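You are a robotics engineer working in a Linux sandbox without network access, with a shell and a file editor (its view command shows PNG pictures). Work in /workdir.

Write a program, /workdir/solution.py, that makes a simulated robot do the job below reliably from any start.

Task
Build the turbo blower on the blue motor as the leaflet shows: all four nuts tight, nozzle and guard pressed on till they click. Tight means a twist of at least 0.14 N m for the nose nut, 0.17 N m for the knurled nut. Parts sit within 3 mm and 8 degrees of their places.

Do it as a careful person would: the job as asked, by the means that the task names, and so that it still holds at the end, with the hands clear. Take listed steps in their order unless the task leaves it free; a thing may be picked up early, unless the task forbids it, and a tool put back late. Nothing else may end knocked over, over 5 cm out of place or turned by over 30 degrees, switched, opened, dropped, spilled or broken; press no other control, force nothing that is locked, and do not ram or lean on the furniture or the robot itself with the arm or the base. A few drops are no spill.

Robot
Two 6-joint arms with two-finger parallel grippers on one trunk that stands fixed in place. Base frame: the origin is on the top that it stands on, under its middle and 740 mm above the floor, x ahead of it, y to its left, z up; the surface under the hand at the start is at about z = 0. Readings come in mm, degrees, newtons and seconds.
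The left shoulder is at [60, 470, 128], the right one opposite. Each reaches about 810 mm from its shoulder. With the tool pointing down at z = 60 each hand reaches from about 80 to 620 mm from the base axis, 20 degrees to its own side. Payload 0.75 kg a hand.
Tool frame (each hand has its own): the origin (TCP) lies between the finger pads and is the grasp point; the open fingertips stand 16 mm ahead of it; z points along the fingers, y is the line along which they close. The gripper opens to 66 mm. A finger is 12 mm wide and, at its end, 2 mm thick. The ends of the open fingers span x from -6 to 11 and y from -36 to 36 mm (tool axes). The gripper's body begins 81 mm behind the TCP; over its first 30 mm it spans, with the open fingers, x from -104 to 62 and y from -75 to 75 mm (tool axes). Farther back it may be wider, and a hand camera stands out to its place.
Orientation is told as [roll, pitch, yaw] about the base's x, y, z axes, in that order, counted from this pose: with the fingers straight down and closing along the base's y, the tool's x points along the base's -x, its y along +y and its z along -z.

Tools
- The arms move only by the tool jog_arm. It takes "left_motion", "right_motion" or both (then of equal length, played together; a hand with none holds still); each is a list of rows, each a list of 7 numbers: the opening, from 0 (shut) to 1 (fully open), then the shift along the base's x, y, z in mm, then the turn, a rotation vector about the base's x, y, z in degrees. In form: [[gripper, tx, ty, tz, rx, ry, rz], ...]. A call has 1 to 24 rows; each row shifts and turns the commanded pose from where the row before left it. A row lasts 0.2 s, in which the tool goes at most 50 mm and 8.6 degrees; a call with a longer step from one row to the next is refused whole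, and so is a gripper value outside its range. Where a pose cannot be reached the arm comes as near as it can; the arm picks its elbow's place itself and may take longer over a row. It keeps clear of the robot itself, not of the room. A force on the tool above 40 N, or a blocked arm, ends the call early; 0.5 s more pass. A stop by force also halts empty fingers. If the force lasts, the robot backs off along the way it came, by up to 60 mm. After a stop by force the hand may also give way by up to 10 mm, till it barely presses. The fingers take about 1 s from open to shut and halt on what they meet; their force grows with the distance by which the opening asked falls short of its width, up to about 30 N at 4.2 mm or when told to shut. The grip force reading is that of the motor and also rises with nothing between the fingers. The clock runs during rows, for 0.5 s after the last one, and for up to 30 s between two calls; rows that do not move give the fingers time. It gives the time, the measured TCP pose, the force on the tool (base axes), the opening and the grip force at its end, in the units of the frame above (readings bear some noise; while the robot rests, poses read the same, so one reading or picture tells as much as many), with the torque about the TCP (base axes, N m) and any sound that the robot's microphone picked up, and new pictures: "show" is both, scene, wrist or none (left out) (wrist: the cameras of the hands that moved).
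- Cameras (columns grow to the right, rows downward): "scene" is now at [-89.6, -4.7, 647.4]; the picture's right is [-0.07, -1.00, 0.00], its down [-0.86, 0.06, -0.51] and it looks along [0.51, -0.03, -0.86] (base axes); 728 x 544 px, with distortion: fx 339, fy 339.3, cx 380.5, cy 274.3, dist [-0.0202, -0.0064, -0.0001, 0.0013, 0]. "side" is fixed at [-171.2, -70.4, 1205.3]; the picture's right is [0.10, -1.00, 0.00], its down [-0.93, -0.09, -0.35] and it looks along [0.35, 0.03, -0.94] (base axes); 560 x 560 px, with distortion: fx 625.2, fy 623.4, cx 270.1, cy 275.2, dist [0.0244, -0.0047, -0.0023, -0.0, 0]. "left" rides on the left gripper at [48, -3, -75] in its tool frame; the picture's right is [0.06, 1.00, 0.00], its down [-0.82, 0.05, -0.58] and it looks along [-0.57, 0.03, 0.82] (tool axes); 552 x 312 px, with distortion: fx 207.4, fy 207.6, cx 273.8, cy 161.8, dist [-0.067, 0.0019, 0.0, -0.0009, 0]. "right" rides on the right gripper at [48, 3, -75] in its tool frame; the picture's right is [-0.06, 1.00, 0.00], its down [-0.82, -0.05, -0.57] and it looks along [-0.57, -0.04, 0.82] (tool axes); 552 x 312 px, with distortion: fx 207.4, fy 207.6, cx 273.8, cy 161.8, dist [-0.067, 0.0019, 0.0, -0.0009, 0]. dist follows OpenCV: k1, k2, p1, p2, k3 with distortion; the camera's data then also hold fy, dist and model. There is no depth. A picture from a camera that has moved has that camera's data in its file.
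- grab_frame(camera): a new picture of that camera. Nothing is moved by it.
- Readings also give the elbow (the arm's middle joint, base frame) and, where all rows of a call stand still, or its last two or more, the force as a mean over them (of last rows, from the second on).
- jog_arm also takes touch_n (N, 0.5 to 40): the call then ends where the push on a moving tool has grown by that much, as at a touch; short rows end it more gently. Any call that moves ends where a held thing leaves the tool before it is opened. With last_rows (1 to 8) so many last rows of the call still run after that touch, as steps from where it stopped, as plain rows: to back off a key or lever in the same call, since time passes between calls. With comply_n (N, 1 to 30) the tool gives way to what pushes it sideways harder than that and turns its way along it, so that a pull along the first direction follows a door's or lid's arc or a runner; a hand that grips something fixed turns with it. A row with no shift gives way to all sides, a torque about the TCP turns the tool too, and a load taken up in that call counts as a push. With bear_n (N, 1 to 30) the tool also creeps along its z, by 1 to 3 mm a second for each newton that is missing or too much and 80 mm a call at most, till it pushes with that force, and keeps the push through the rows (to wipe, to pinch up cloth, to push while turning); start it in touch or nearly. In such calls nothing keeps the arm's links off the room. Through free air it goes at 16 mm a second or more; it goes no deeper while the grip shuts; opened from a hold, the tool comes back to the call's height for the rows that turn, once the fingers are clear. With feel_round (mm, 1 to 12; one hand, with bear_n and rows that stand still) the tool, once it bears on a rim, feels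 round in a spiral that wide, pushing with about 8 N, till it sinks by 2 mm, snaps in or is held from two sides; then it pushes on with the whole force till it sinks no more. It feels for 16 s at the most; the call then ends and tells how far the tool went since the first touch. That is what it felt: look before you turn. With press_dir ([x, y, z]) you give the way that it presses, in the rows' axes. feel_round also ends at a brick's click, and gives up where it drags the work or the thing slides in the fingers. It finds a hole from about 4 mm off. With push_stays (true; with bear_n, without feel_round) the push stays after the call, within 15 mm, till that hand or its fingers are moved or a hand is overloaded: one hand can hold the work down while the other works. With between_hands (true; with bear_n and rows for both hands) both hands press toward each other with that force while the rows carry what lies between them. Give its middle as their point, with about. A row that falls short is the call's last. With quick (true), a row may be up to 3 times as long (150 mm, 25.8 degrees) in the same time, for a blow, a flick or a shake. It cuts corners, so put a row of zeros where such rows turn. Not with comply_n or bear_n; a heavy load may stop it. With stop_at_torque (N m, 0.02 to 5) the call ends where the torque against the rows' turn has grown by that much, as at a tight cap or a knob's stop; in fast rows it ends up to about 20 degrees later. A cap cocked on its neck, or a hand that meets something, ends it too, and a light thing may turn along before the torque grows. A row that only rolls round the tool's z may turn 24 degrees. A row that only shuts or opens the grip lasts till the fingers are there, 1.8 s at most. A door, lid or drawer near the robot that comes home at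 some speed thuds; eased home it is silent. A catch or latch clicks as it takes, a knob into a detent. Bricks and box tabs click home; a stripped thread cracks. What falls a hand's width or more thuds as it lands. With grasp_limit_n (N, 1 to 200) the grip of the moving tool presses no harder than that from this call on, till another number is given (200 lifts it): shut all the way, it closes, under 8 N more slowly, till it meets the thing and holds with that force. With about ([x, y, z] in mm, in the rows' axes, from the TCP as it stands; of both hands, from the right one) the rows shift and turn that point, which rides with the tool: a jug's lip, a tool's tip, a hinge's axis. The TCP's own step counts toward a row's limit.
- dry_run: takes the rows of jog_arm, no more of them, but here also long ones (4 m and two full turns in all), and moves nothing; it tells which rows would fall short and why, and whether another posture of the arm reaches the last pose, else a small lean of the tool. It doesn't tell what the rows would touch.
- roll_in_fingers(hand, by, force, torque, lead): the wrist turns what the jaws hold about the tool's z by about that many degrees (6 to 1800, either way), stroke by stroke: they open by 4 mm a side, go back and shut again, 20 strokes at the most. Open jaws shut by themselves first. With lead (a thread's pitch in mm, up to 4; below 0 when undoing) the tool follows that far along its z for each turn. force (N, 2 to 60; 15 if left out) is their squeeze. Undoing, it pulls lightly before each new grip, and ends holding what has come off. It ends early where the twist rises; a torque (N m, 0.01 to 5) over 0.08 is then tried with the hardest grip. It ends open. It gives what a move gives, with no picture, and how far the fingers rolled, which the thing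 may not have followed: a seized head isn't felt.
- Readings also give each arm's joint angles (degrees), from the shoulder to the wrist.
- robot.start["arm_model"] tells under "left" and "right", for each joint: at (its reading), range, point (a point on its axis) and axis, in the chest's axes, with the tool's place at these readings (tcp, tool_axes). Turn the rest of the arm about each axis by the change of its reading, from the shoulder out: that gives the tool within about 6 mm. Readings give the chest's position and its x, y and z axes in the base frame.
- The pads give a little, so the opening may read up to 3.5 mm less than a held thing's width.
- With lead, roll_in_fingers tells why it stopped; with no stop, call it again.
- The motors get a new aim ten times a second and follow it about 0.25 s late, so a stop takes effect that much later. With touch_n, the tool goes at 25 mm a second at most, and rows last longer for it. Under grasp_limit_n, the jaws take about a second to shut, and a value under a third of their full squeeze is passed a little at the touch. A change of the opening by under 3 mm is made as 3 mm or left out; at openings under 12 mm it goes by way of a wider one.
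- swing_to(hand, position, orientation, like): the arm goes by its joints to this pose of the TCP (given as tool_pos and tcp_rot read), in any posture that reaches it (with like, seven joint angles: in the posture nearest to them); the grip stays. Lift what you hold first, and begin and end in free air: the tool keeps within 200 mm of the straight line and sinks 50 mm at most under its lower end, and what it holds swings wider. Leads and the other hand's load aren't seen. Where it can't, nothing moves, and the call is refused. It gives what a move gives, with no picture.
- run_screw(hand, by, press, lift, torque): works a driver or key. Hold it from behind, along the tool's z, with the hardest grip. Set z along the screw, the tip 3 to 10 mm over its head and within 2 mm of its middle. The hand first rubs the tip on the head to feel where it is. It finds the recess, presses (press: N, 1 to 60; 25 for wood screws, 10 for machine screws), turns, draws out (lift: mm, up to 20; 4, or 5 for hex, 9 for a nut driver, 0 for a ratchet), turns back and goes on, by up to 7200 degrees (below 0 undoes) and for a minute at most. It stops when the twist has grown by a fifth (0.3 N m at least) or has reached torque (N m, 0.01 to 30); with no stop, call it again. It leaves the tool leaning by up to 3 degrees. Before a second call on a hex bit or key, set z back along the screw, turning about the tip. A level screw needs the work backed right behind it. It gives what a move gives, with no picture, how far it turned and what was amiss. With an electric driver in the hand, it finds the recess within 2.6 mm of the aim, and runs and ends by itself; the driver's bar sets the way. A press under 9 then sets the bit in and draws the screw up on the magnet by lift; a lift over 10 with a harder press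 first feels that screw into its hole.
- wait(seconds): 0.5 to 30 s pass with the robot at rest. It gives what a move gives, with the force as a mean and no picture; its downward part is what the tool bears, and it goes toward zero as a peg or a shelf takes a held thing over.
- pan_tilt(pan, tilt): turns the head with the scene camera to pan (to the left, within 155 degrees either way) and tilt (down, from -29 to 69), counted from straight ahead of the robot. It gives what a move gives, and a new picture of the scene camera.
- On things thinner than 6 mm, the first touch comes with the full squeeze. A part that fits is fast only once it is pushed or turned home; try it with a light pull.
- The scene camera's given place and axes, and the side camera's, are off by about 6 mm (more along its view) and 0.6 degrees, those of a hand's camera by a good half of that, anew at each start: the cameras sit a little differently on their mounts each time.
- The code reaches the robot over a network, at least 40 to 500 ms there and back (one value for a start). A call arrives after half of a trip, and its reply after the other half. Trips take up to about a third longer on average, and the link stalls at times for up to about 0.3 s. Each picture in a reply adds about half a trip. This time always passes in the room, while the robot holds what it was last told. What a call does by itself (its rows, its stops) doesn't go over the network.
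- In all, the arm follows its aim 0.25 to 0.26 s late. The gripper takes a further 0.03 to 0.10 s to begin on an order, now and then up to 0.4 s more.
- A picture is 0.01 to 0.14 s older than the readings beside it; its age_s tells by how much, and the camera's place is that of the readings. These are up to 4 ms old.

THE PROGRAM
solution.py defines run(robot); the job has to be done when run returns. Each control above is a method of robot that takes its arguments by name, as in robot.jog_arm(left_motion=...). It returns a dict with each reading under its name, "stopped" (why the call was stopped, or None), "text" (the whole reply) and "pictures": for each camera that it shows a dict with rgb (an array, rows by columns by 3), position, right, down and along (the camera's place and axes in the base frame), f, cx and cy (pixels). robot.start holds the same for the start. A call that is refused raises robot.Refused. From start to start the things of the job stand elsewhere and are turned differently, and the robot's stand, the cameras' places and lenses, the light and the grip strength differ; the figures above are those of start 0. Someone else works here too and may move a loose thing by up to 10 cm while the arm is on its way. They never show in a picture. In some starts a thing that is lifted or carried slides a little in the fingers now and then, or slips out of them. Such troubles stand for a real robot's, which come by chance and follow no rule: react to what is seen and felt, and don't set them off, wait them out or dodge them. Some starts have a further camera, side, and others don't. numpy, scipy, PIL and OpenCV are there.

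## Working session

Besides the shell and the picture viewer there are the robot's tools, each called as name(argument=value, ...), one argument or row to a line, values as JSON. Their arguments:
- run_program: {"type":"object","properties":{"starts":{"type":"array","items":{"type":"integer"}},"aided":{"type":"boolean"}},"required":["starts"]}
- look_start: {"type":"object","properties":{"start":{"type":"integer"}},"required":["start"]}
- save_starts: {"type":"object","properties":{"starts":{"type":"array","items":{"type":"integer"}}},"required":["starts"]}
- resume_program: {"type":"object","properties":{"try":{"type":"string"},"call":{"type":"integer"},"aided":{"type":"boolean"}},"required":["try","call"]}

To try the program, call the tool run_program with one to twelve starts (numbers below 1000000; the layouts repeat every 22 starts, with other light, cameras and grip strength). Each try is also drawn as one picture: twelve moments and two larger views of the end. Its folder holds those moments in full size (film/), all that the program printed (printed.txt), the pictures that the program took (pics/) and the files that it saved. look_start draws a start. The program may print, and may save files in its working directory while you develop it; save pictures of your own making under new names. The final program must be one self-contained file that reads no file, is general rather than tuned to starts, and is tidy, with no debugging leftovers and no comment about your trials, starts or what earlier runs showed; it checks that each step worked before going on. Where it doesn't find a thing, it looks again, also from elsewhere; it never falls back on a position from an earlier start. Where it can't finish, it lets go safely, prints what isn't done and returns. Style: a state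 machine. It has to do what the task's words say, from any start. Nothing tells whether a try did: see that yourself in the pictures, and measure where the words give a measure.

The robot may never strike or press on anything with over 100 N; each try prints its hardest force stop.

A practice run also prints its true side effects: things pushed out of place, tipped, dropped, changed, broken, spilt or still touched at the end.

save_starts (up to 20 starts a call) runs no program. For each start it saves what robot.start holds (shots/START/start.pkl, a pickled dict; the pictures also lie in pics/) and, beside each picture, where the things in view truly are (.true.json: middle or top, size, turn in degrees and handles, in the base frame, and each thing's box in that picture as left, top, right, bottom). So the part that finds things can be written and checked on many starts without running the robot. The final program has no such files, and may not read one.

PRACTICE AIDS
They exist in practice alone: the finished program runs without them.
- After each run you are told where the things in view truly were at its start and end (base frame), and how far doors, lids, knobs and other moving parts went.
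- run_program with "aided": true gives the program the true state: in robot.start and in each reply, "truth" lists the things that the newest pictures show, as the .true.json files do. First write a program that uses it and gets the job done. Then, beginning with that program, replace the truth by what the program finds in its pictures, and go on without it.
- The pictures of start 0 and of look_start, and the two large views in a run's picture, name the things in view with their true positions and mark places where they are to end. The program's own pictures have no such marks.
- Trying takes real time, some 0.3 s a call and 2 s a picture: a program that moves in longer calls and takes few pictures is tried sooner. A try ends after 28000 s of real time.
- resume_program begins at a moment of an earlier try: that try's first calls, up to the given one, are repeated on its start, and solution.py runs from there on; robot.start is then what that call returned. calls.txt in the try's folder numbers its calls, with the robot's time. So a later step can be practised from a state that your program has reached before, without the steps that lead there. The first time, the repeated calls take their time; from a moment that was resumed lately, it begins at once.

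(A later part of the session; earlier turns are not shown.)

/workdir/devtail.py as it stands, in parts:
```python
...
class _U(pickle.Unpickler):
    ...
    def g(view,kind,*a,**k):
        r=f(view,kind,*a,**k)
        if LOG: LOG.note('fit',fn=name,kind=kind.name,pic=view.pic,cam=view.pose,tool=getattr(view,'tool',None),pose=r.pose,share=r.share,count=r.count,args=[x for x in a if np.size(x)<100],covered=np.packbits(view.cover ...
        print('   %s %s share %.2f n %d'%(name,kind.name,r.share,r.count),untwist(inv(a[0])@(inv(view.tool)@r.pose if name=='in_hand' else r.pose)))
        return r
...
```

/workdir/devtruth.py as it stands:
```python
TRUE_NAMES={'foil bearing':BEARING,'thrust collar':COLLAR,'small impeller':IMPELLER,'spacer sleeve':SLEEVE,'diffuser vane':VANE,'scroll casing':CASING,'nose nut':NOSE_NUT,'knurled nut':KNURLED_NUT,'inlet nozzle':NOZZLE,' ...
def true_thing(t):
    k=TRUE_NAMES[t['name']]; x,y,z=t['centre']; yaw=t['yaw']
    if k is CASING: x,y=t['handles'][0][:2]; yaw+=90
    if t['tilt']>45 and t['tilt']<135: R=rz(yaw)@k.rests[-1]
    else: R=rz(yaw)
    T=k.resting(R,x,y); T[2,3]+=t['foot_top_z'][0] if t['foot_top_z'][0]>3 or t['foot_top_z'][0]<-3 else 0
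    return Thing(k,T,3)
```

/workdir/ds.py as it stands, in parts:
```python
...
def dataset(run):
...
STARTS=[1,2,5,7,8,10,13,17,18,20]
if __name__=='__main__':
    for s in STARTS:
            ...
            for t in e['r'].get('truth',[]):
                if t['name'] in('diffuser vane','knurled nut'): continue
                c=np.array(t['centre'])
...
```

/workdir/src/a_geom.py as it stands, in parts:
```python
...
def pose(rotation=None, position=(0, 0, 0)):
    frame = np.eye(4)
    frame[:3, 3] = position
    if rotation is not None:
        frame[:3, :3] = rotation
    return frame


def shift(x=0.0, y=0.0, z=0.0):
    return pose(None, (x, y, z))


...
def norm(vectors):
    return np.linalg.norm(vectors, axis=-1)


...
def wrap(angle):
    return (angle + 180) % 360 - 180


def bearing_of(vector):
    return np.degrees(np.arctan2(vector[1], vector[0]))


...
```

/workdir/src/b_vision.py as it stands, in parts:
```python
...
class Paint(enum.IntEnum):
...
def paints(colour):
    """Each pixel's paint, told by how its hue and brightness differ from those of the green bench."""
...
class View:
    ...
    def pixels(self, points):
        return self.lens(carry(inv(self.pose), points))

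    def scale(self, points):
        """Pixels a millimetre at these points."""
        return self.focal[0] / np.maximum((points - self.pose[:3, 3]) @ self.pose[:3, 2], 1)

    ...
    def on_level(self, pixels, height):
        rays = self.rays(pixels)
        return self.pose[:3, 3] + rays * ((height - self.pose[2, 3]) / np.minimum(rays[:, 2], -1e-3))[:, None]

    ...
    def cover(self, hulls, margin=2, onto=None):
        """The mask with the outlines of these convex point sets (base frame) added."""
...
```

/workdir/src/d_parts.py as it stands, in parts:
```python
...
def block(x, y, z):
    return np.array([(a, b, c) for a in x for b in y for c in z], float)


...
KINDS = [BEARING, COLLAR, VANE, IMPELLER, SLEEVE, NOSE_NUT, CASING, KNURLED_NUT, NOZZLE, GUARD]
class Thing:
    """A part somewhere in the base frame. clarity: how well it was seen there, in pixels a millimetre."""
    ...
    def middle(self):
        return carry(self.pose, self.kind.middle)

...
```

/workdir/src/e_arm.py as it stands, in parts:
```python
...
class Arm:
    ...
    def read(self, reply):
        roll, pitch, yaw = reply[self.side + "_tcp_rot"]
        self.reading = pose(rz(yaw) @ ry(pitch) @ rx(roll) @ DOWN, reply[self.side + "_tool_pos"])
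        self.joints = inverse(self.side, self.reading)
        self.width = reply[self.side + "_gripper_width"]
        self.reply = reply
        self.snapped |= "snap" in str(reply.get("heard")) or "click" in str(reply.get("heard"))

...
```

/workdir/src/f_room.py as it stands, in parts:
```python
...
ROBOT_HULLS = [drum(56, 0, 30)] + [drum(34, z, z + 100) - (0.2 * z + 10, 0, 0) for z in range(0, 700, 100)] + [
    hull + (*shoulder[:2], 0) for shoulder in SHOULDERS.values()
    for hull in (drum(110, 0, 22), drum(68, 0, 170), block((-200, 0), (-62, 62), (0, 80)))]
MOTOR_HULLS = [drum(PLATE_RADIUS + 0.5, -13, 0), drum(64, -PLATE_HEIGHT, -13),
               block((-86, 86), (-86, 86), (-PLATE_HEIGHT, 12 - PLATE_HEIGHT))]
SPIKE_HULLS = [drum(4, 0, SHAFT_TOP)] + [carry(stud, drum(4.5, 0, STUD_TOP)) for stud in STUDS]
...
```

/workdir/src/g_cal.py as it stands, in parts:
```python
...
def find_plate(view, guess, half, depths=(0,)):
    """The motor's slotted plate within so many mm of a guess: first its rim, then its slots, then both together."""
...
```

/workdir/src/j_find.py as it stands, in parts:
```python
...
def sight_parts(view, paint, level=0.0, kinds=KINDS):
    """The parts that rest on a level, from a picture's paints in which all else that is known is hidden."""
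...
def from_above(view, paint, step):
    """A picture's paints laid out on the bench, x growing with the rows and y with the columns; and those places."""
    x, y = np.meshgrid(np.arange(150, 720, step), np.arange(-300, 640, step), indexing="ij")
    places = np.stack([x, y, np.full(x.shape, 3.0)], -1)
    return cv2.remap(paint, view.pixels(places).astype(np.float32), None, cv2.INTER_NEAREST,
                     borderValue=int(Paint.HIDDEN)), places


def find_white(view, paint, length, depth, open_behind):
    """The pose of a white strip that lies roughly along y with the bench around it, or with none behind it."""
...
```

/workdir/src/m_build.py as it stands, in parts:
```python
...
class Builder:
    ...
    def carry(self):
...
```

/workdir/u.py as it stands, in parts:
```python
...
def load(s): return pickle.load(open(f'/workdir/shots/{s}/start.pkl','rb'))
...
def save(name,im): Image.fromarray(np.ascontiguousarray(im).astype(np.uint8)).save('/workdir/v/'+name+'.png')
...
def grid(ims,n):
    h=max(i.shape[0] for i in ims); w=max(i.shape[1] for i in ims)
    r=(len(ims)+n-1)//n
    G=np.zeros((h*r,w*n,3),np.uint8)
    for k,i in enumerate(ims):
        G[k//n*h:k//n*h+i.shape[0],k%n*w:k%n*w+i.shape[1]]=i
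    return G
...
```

View /workdir/v/a.png

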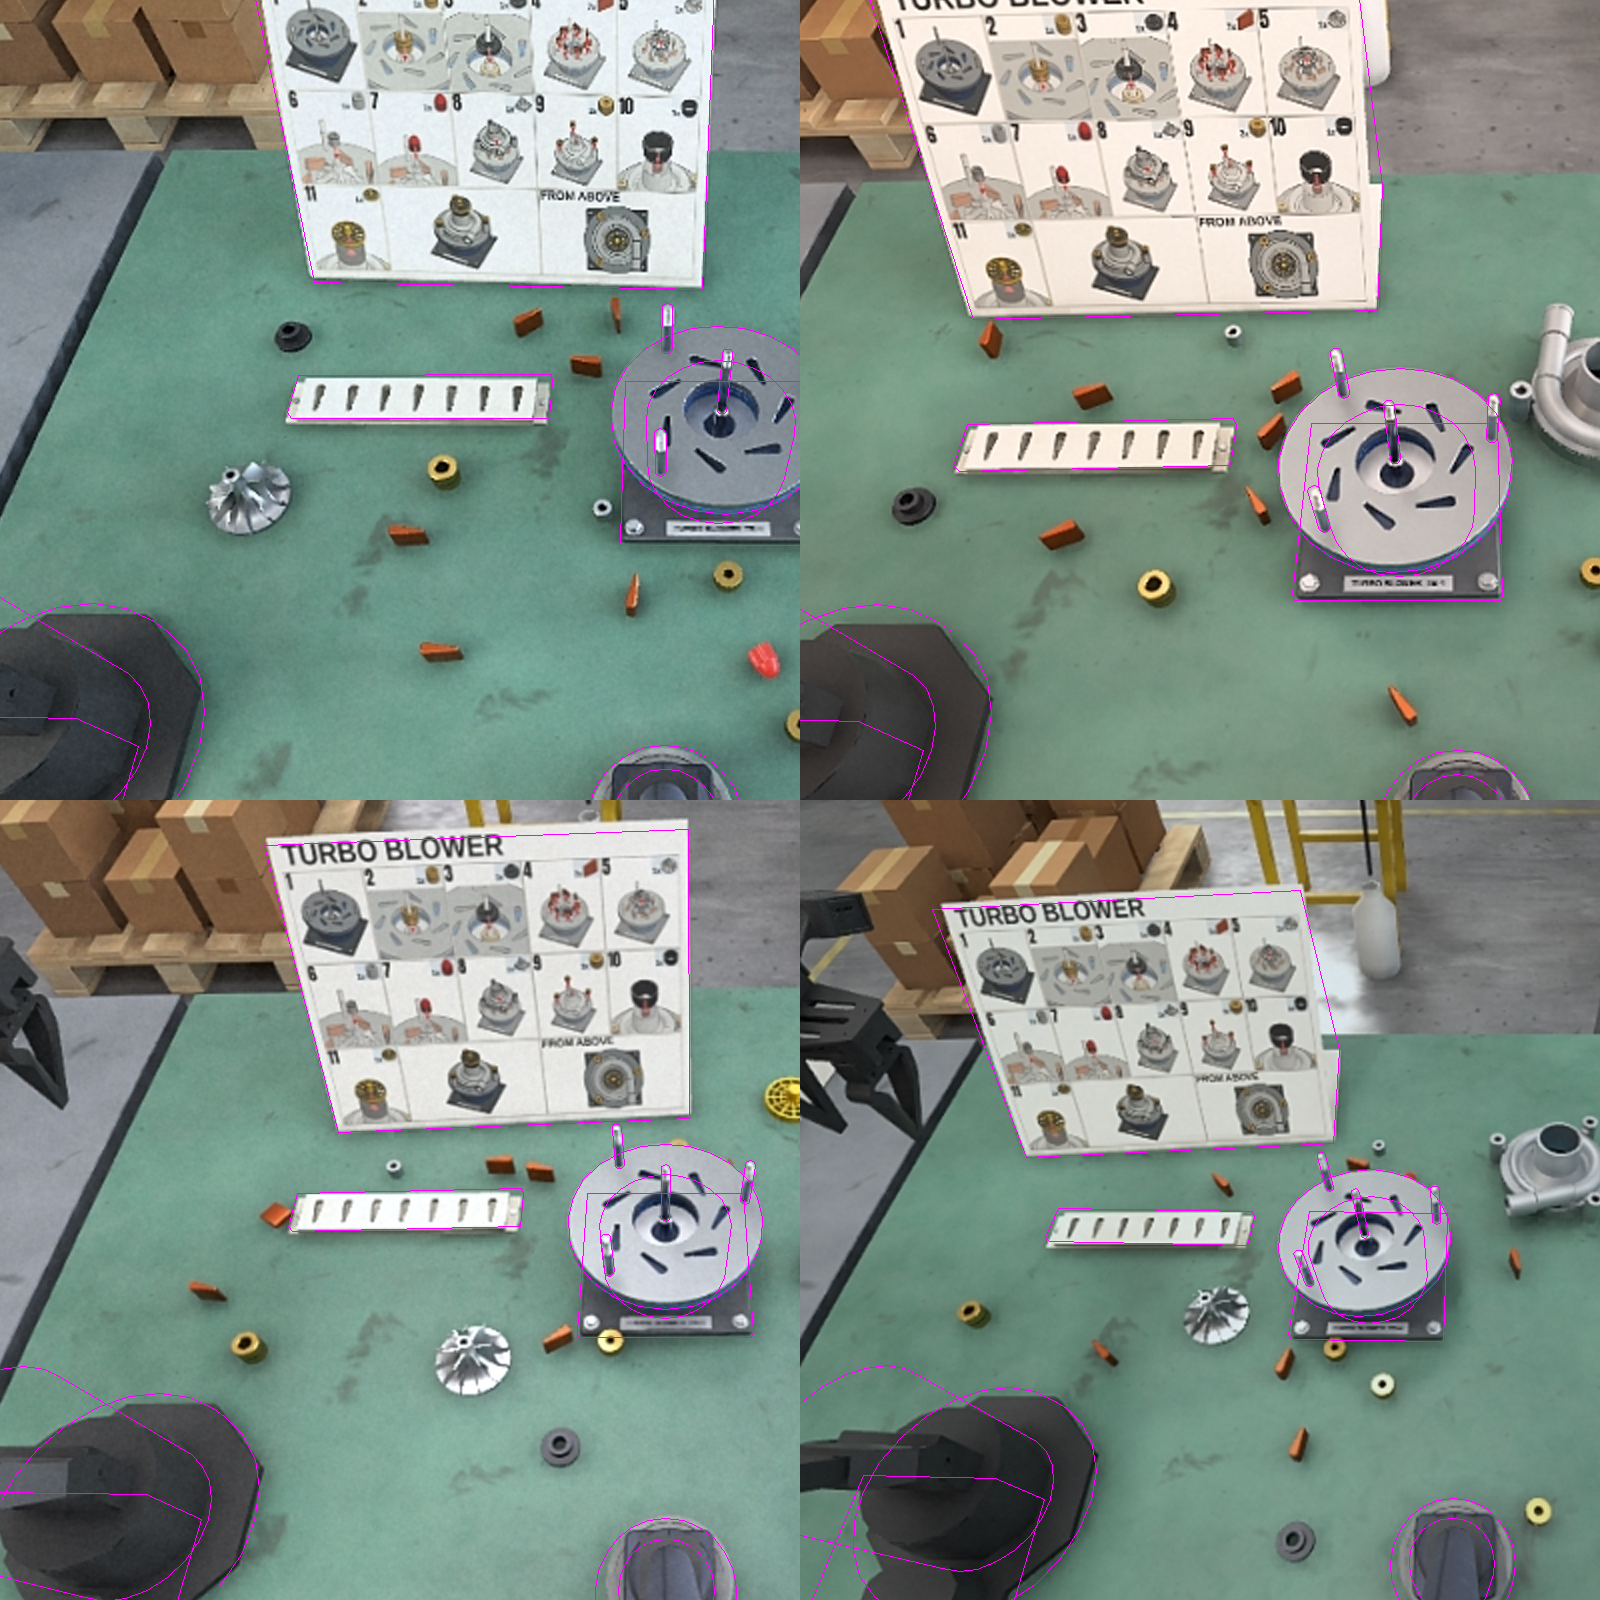

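```bash
cd /workdir && python - <<'EOF'
p='/workdir/src/j_find.py'; s=open(p).read()
s=s.replace("np.full(x.shape, 3.0)","np.full(x.shape, 6.0)")
open(p,'w').write(s)
EOF
cat > det1.py <<'EOF'
from ds import *
import time,collections
from multiprocessing import Pool
def prep(s):
    V,cal=dataset('23_%d'%s); v=V[0]
    f=find_plate(v,cal['motor'],24,(-10,0,10)); d=cal['motor'][:3,3]-f.pose[:3,3]; v.pose=shift(*d)@v.pose
    p=paints(v.colour); M=[carry(cal['motor'],h) for h in MOTOR_HULLS+SPIKE_HULLS]
    p[v.cover(M+ROBOT_HULLS,1)>0]=Paint.HIDDEN
    sl,L=find_white(v,p,420,30,True); L=L@shift(-12)
    board=carry(L,np.array([(x,y,z) for x,z in((0,0),(134,270),(196,0)) for y in(-214,214)]))
    p[v.cover([board],2)>0]=Paint.HIDDEN
    sr,R=find_white(v,p,250,50,False); rack=carry(R,block((-24,24),(-126,126),(0,10)))
    for v in V:
        p=paints(v.colour); g=np.stack(np.meshgrid(np.arange(0,p.shape[1],4),np.arange(0,p.shape[0],4)),-1)
        X=v.on_level(g.reshape(-1,2),0); off=((X[:,0]<-80)|(X[:,0]>720)|(X[:,1]>598)|(X[:,1]<-700)).reshape(g.shape[:2])
        off=np.kron(off,np.ones((4,4),bool))[:p.shape[0],:p.shape[1]]
        grey=np.isin(p,(Paint.SILVER,Paint.BLACK))
        p[(v.cover([board,M[0]],2)>0)|(grey&(off|(v.cover(M+ROBOT_HULLS+[rack],2)>0)))]=Paint.HIDDEN
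        p[off&(v.scale(X.reshape(*g.shape[:2],3)).repeat(4,0).repeat(4,1)[:p.shape[0],:p.shape[1]]<.3)]=Paint.HIDDEN
        v.paint=p
    return V,cal
def one(s):
    V,cal=prep(s); out=[]; T={}
    for i,v in enumerate(V):
        t=time.process_time(); D=sight_parts(v,v.paint); dt=time.process_time()-t
        TT={(t['name'],tuple(t['centre'])):true_thing(t) for t in v.truth}
        for k in list(T):
            if k[0] not in('diffuser vane','knurled nut') and any(x[0]==k[0] for x in TT): del T[k]
        T.update(TT)
        out.append((i,v.cam,bool(v.close),dt,[(d.kind.name,d.pose,d.clarity,d.stats) for d in D],[(t.kind.name,t.pose) for t in T.values()]))
    return s,out
if __name__=='__main__':
    with Pool(2) as P: R=P.map(one,STARTS)
    pickle.dump(R,open('det1.pkl','wb'))
EOF
cat > det2.py <<'EOF'
from ds import *
import collections
K={k.name:k for k in KINDS}; R=pickle.load(open('det1.pkl','rb')); FP=[]; err=collections.defaultdict(list); ts=[]
for s,out in R:
    ever=set(); 
    for i,cam,close,dt,D,T in out:
        ts.append(dt); T=[Thing(K[n],p) for n,p in T]; hit=set()
        for n,p,c,st in D:
            d=Thing(K[n],p)
            if n in('nozzle','guard') and i==0: extra=globals().setdefault('ex%d'%s,[]); extra.append(d)
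            A=T+globals().get('ex%d'%s,[]); j=min(range(len(A)),key=lambda j:norm(A[j].middle-d.middle)+99*(A[j].kind.paint!=d.kind.paint)); t=A[j]; e=norm((t.middle-d.middle)[:2])
            if e>16+(c<.4)*6 or t.kind.paint!=d.kind.paint or abs(t.kind.radius-d.kind.radius)>4: FP.append((s,i,n,np.round(d.middle[:2]).tolist(),round(c,2),np.round(st,2).tolist(),t.kind.name,round(e)))
            else:
                hit.add(j); ever.add(j); ye=abs(wrap(2*(bearing_of(p[:,0] if n!='nose nut' else p[:,2])-bearing_of(t.pose[:,0] if n!='nose nut' else t.pose[:,2]))))/2
                err[n,'scene' if i==0 else 'near' if c>.9 else 'far'].append((e,t.kind is d.kind,t.upright==d.upright,ye,*st))
        if i==0: print(s,'scene misses',[(t.kind.name,t.middle[:2].round().tolist()) for j,t in enumerate(T) if j not in hit],[d.kind.name for d in globals().get('ex%d'%s,[])])
print('time',np.mean(ts),np.max(ts))
for k in sorted(err): e=np.array(err[k]); print(k,len(e),'err %.1f max %.1f kind %.2f rest %.2f yaw %.0f/%.0f'%(np.median(e[:,0]),e[:,0].max(),e[:,1].mean(),e[:,2].mean(),np.median(e[:,3]),np.percentile(e[:,3],95)),'fill %.2f %.2f'%tuple(np.percentile(e[:,5],(3,50))))
print(len(FP),collections.Counter(f[2] for f in FP)); pickle.dump(FP,open('fp.pkl','wb'))
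EOF
time python det1.py && python det2.py
```

```text
1 scene misses [('spacer sleeve', [264.0, 52.0]), ('diffuser vane', [428.0, 5.0])] ['nozzle', 'guard']
2 scene misses [('impeller', [-37.0, 239.0]), ('spacer sleeve', [467.0, 223.0])] ['nozzle', 'guard']
5 scene misses [('thrust collar', [121.0, 98.0]), ('spacer sleeve', [445.0, 306.0]), ('diffuser vane', [420.0, -6.0]), ('diffuser vane', [430.0, -75.0]), ('scroll casing', [431.0, -422.0]), ('knurled nut', [467.0, -16.0])] ['guard']
7 scene misses [('thrust collar', [20.0, 152.0]), ('spacer sleeve', [519.0, 107.0]), ('diffuser vane', [372.0, 198.0]), ('nose nut', [461.0, 66.0])] ['nozzle', 'guard']
8 scene misses [('impeller', [40.0, 129.0]), ('spacer sleeve', [387.0, -200.0]), ('scroll casing', [579.0, -222.0])] ['nozzle', 'guard']
10 scene misses [('impeller', [116.0, 287.0]), ('spacer sleeve', [135.0, -121.0]), ('diffuser vane', [431.0, -85.0])] ['nozzle', 'guard']
13 scene misses [('thrust collar', [449.0, 396.0]), ('impeller', [286.0, 430.0]), ('spacer sleeve', [181.0, -18.0]), ('knurled nut', [430.0, -75.0]), ('knurled nut', [104.0, -350.0])] ['nozzle', 'guard']
17 scene misses [('spacer sleeve', [374.0, -14.0])] ['guard', 'nozzle']
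18 scene misses [('spacer sleeve', [240.0, -68.0])] ['nozzle', 'guard']
20 scene misses [('spacer sleeve', [329.0, 383.0]), ('diffuser vane', [466.0, 106.0])] ['nozzle', 'guard']
time 0.3389938481587743 1.42832473
('diffuser vane', 'far') 551 err 5.1 max 21.3 kind 1.00 rest 0.96 yaw 4/30 fill 0.62 0.86
('diffuser vane', 'near') 195 err 5.0 max 14.3 kind 1.00 rest 0.98 yaw 4/8 fill 0.68 0.88
('diffuser vane', 'scene') 64 err 4.8 max 16.9 kind 1.00 rest 1.00 yaw 4/11 fill 0.64 0.82
('foil bearing', 'far') 34 err 4.2 max 9.6 kind 1.00 rest 0.53 yaw 52/70 fill 0.68 0.78
('foil bearing', 'near') 23 err 4.0 max 10.5 kind 1.00 rest 0.96 yaw 39/58 fill 0.67 0.78
('foil bearing', 'scene') 6 err 3.5 max 6.2 kind 1.00 rest 0.83 yaw 32/53 fill 0.68 0.72
('guard', 'far') 36 err 5.0 max 13.9 kind 1.00 rest 1.00 yaw 0/0 fill 0.66 0.89
('guard', 'near') 4 err 5.6 max 7.9 kind 1.00 rest 1.00 yaw 0/0 fill 0.63 0.83
('guard', 'scene') 10 err 0.0 max 0.0 kind 1.00 rest 1.00 yaw 0/0 fill 0.82 0.89
('impeller', 'far') 51 err 4.8 max 10.9 kind 1.00 rest 1.00 yaw 68/89 fill 0.45 0.69
('impeller', 'near') 17 err 4.3 max 8.1 kind 1.00 rest 1.00 yaw 59/89 fill 0.49 0.80
('impeller', 'scene') 6 err 5.6 max 8.3 kind 1.00 rest 1.00 yaw 34/71 fill 0.53 0.59
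('knurled nut', 'far') 197 err 5.3 max 21.1 kind 0.81 rest 0.21 yaw 45/82 fill 0.49 0.84
('knurled nut', 'near') 108 err 3.9 max 10.2 kind 0.97 rest 0.88 yaw 46/79 fill 0.57 0.88
('knurled nut', 'scene') 31 err 5.2 max 12.9 kind 0.87 rest 0.19 yaw 33/75 fill 0.64 0.83
('nose nut', 'far') 68 err 5.7 max 15.7 kind 1.00 rest 0.96 yaw 6/66 fill 0.76 0.93
('nose nut', 'near') 31 err 4.8 max 14.6 kind 1.00 rest 1.00 yaw 3/9 fill 0.89 0.96
('nose nut', 'scene') 9 err 5.6 max 8.9 kind 1.00 rest 1.00 yaw 4/13 fill 0.92 0.96
('nozzle', 'far') 30 err 5.9 max 15.3 kind 1.00 rest 1.00 yaw 0/0 fill 0.48 0.76
('nozzle', 'near') 2 err 2.7 max 2.8 kind 1.00 rest 1.00 yaw 0/0 fill 0.75 0.82
('nozzle', 'scene') 9 err 0.0 max 0.0 kind 1.00 rest 1.00 yaw 0/0 fill 0.46 0.63
('scroll casing', 'far') 64 err 8.5 max 17.0 kind 1.00 rest 1.00 yaw 7/71 fill 0.56 0.70
('scroll casing', 'near') 4 err 5.5 max 9.9 kind 1.00 rest 1.00 yaw 4/6 fill 0.65 0.67
('scroll casing', 'scene') 8 err 5.3 max 9.6 kind 1.00 rest 1.00 yaw 5/7 fill 0.56 0.59
('spacer sleeve', 'far') 31 err 7.1 max 16.0 kind 1.00 rest 0.23 yaw 53/82 fill 0.46 0.61
('spacer sleeve', 'near') 16 err 5.2 max 7.5 kind 1.00 rest 0.50 yaw 66/85 fill 0.51 0.61
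('thrust collar', 'far') 66 err 5.6 max 11.0 kind 1.00 rest 1.00 yaw 22/72 fill 0.48 0.70
('thrust collar', 'near') 18 err 4.6 max 11.6 kind 1.00 rest 1.00 yaw 54/79 fill 0.58 0.78
('thrust collar', 'scene') 7 err 5.2 max 9.3 kind 1.00 rest 1.00 yaw 71/79 fill 0.46 0.59
989 Counter({'spacer sleeve': 476, 'diffuser vane': 143, 'impeller': 105, 'thrust collar': 103, 'scroll casing': 74, 'foil bearing': 31, 'knurled nut': 26, 'nozzle': 26, 'nose nut': 4, 'guard': 1})
real	1m17.570s
user	2m11.867s
sys	0m0.480s
```

```bash
cd /workdir && cat > det3.py <<'EOF'
from det1 import *
K={k.name:k for k in KINDS}; R=dict(pickle.load(open('det1.pkl','rb'))); FP=pickle.load(open('fp.pkl','rb'))
PAL=np.array([(40,110,60),(0,0,160),(255,255,255),(0,0,0),(255,0,0),(255,140,0),(170,150,40),(255,255,0)],np.uint8)
rng=np.random.default_rng(int(sys.argv[2]) if len(sys.argv)>2 else 0); F=[f for f in FP if sys.argv[1]=='all' or sys.argv[1] in f[2]]
pick=sorted(rng.choice(len(F),min(40,len(F)),replace=False)); tiles=[]; cache={}
for j in pick:
    s,i,n,xy,c,st,*_=F[j]
    if s not in cache: cache={s:prep(s)[0]}
    v=cache[s][i]; d=[Thing(K[a],p) for a,p,*_ in R[s][i][4] if a==n and np.round(Thing(K[a],p).middle[:2]).tolist()==xy][0]
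    px=v.pixels(d.middle); r=int(d.kind.radius*v.scale(d.middle)*1.6+12); k=75/r
    M=np.array([[k,0,75-k*px[0]],[0,k,75-k*px[1]]]); a=cv2.warpAffine((v.colour*255).astype(np.uint8),M,(150,150),flags=cv2.INTER_CUBIC); b=cv2.warpAffine(PAL[v.paint],M,(150,150),flags=cv2.INTER_NEAREST)
    for h in d.hulls: cv2.polylines(b,[cv2.convexHull(np.rint((v.pixels(h)-px)*k+75).astype(np.int32))],True,(255,0,255),1)
    cv2.putText(a,'%d/%d %s %.1f'%(s,i,n.split()[-1][:5],c),(1,11),0,.42,(255,0,255),1); cv2.putText(a,'%d,%d'%tuple(xy),(1,146),0,.42,(255,0,255),1)
    tiles.append(np.hstack([a,b]))
save('a',grid(tiles,5))
EOF
python det3.py all
```

```text
(no output)
```

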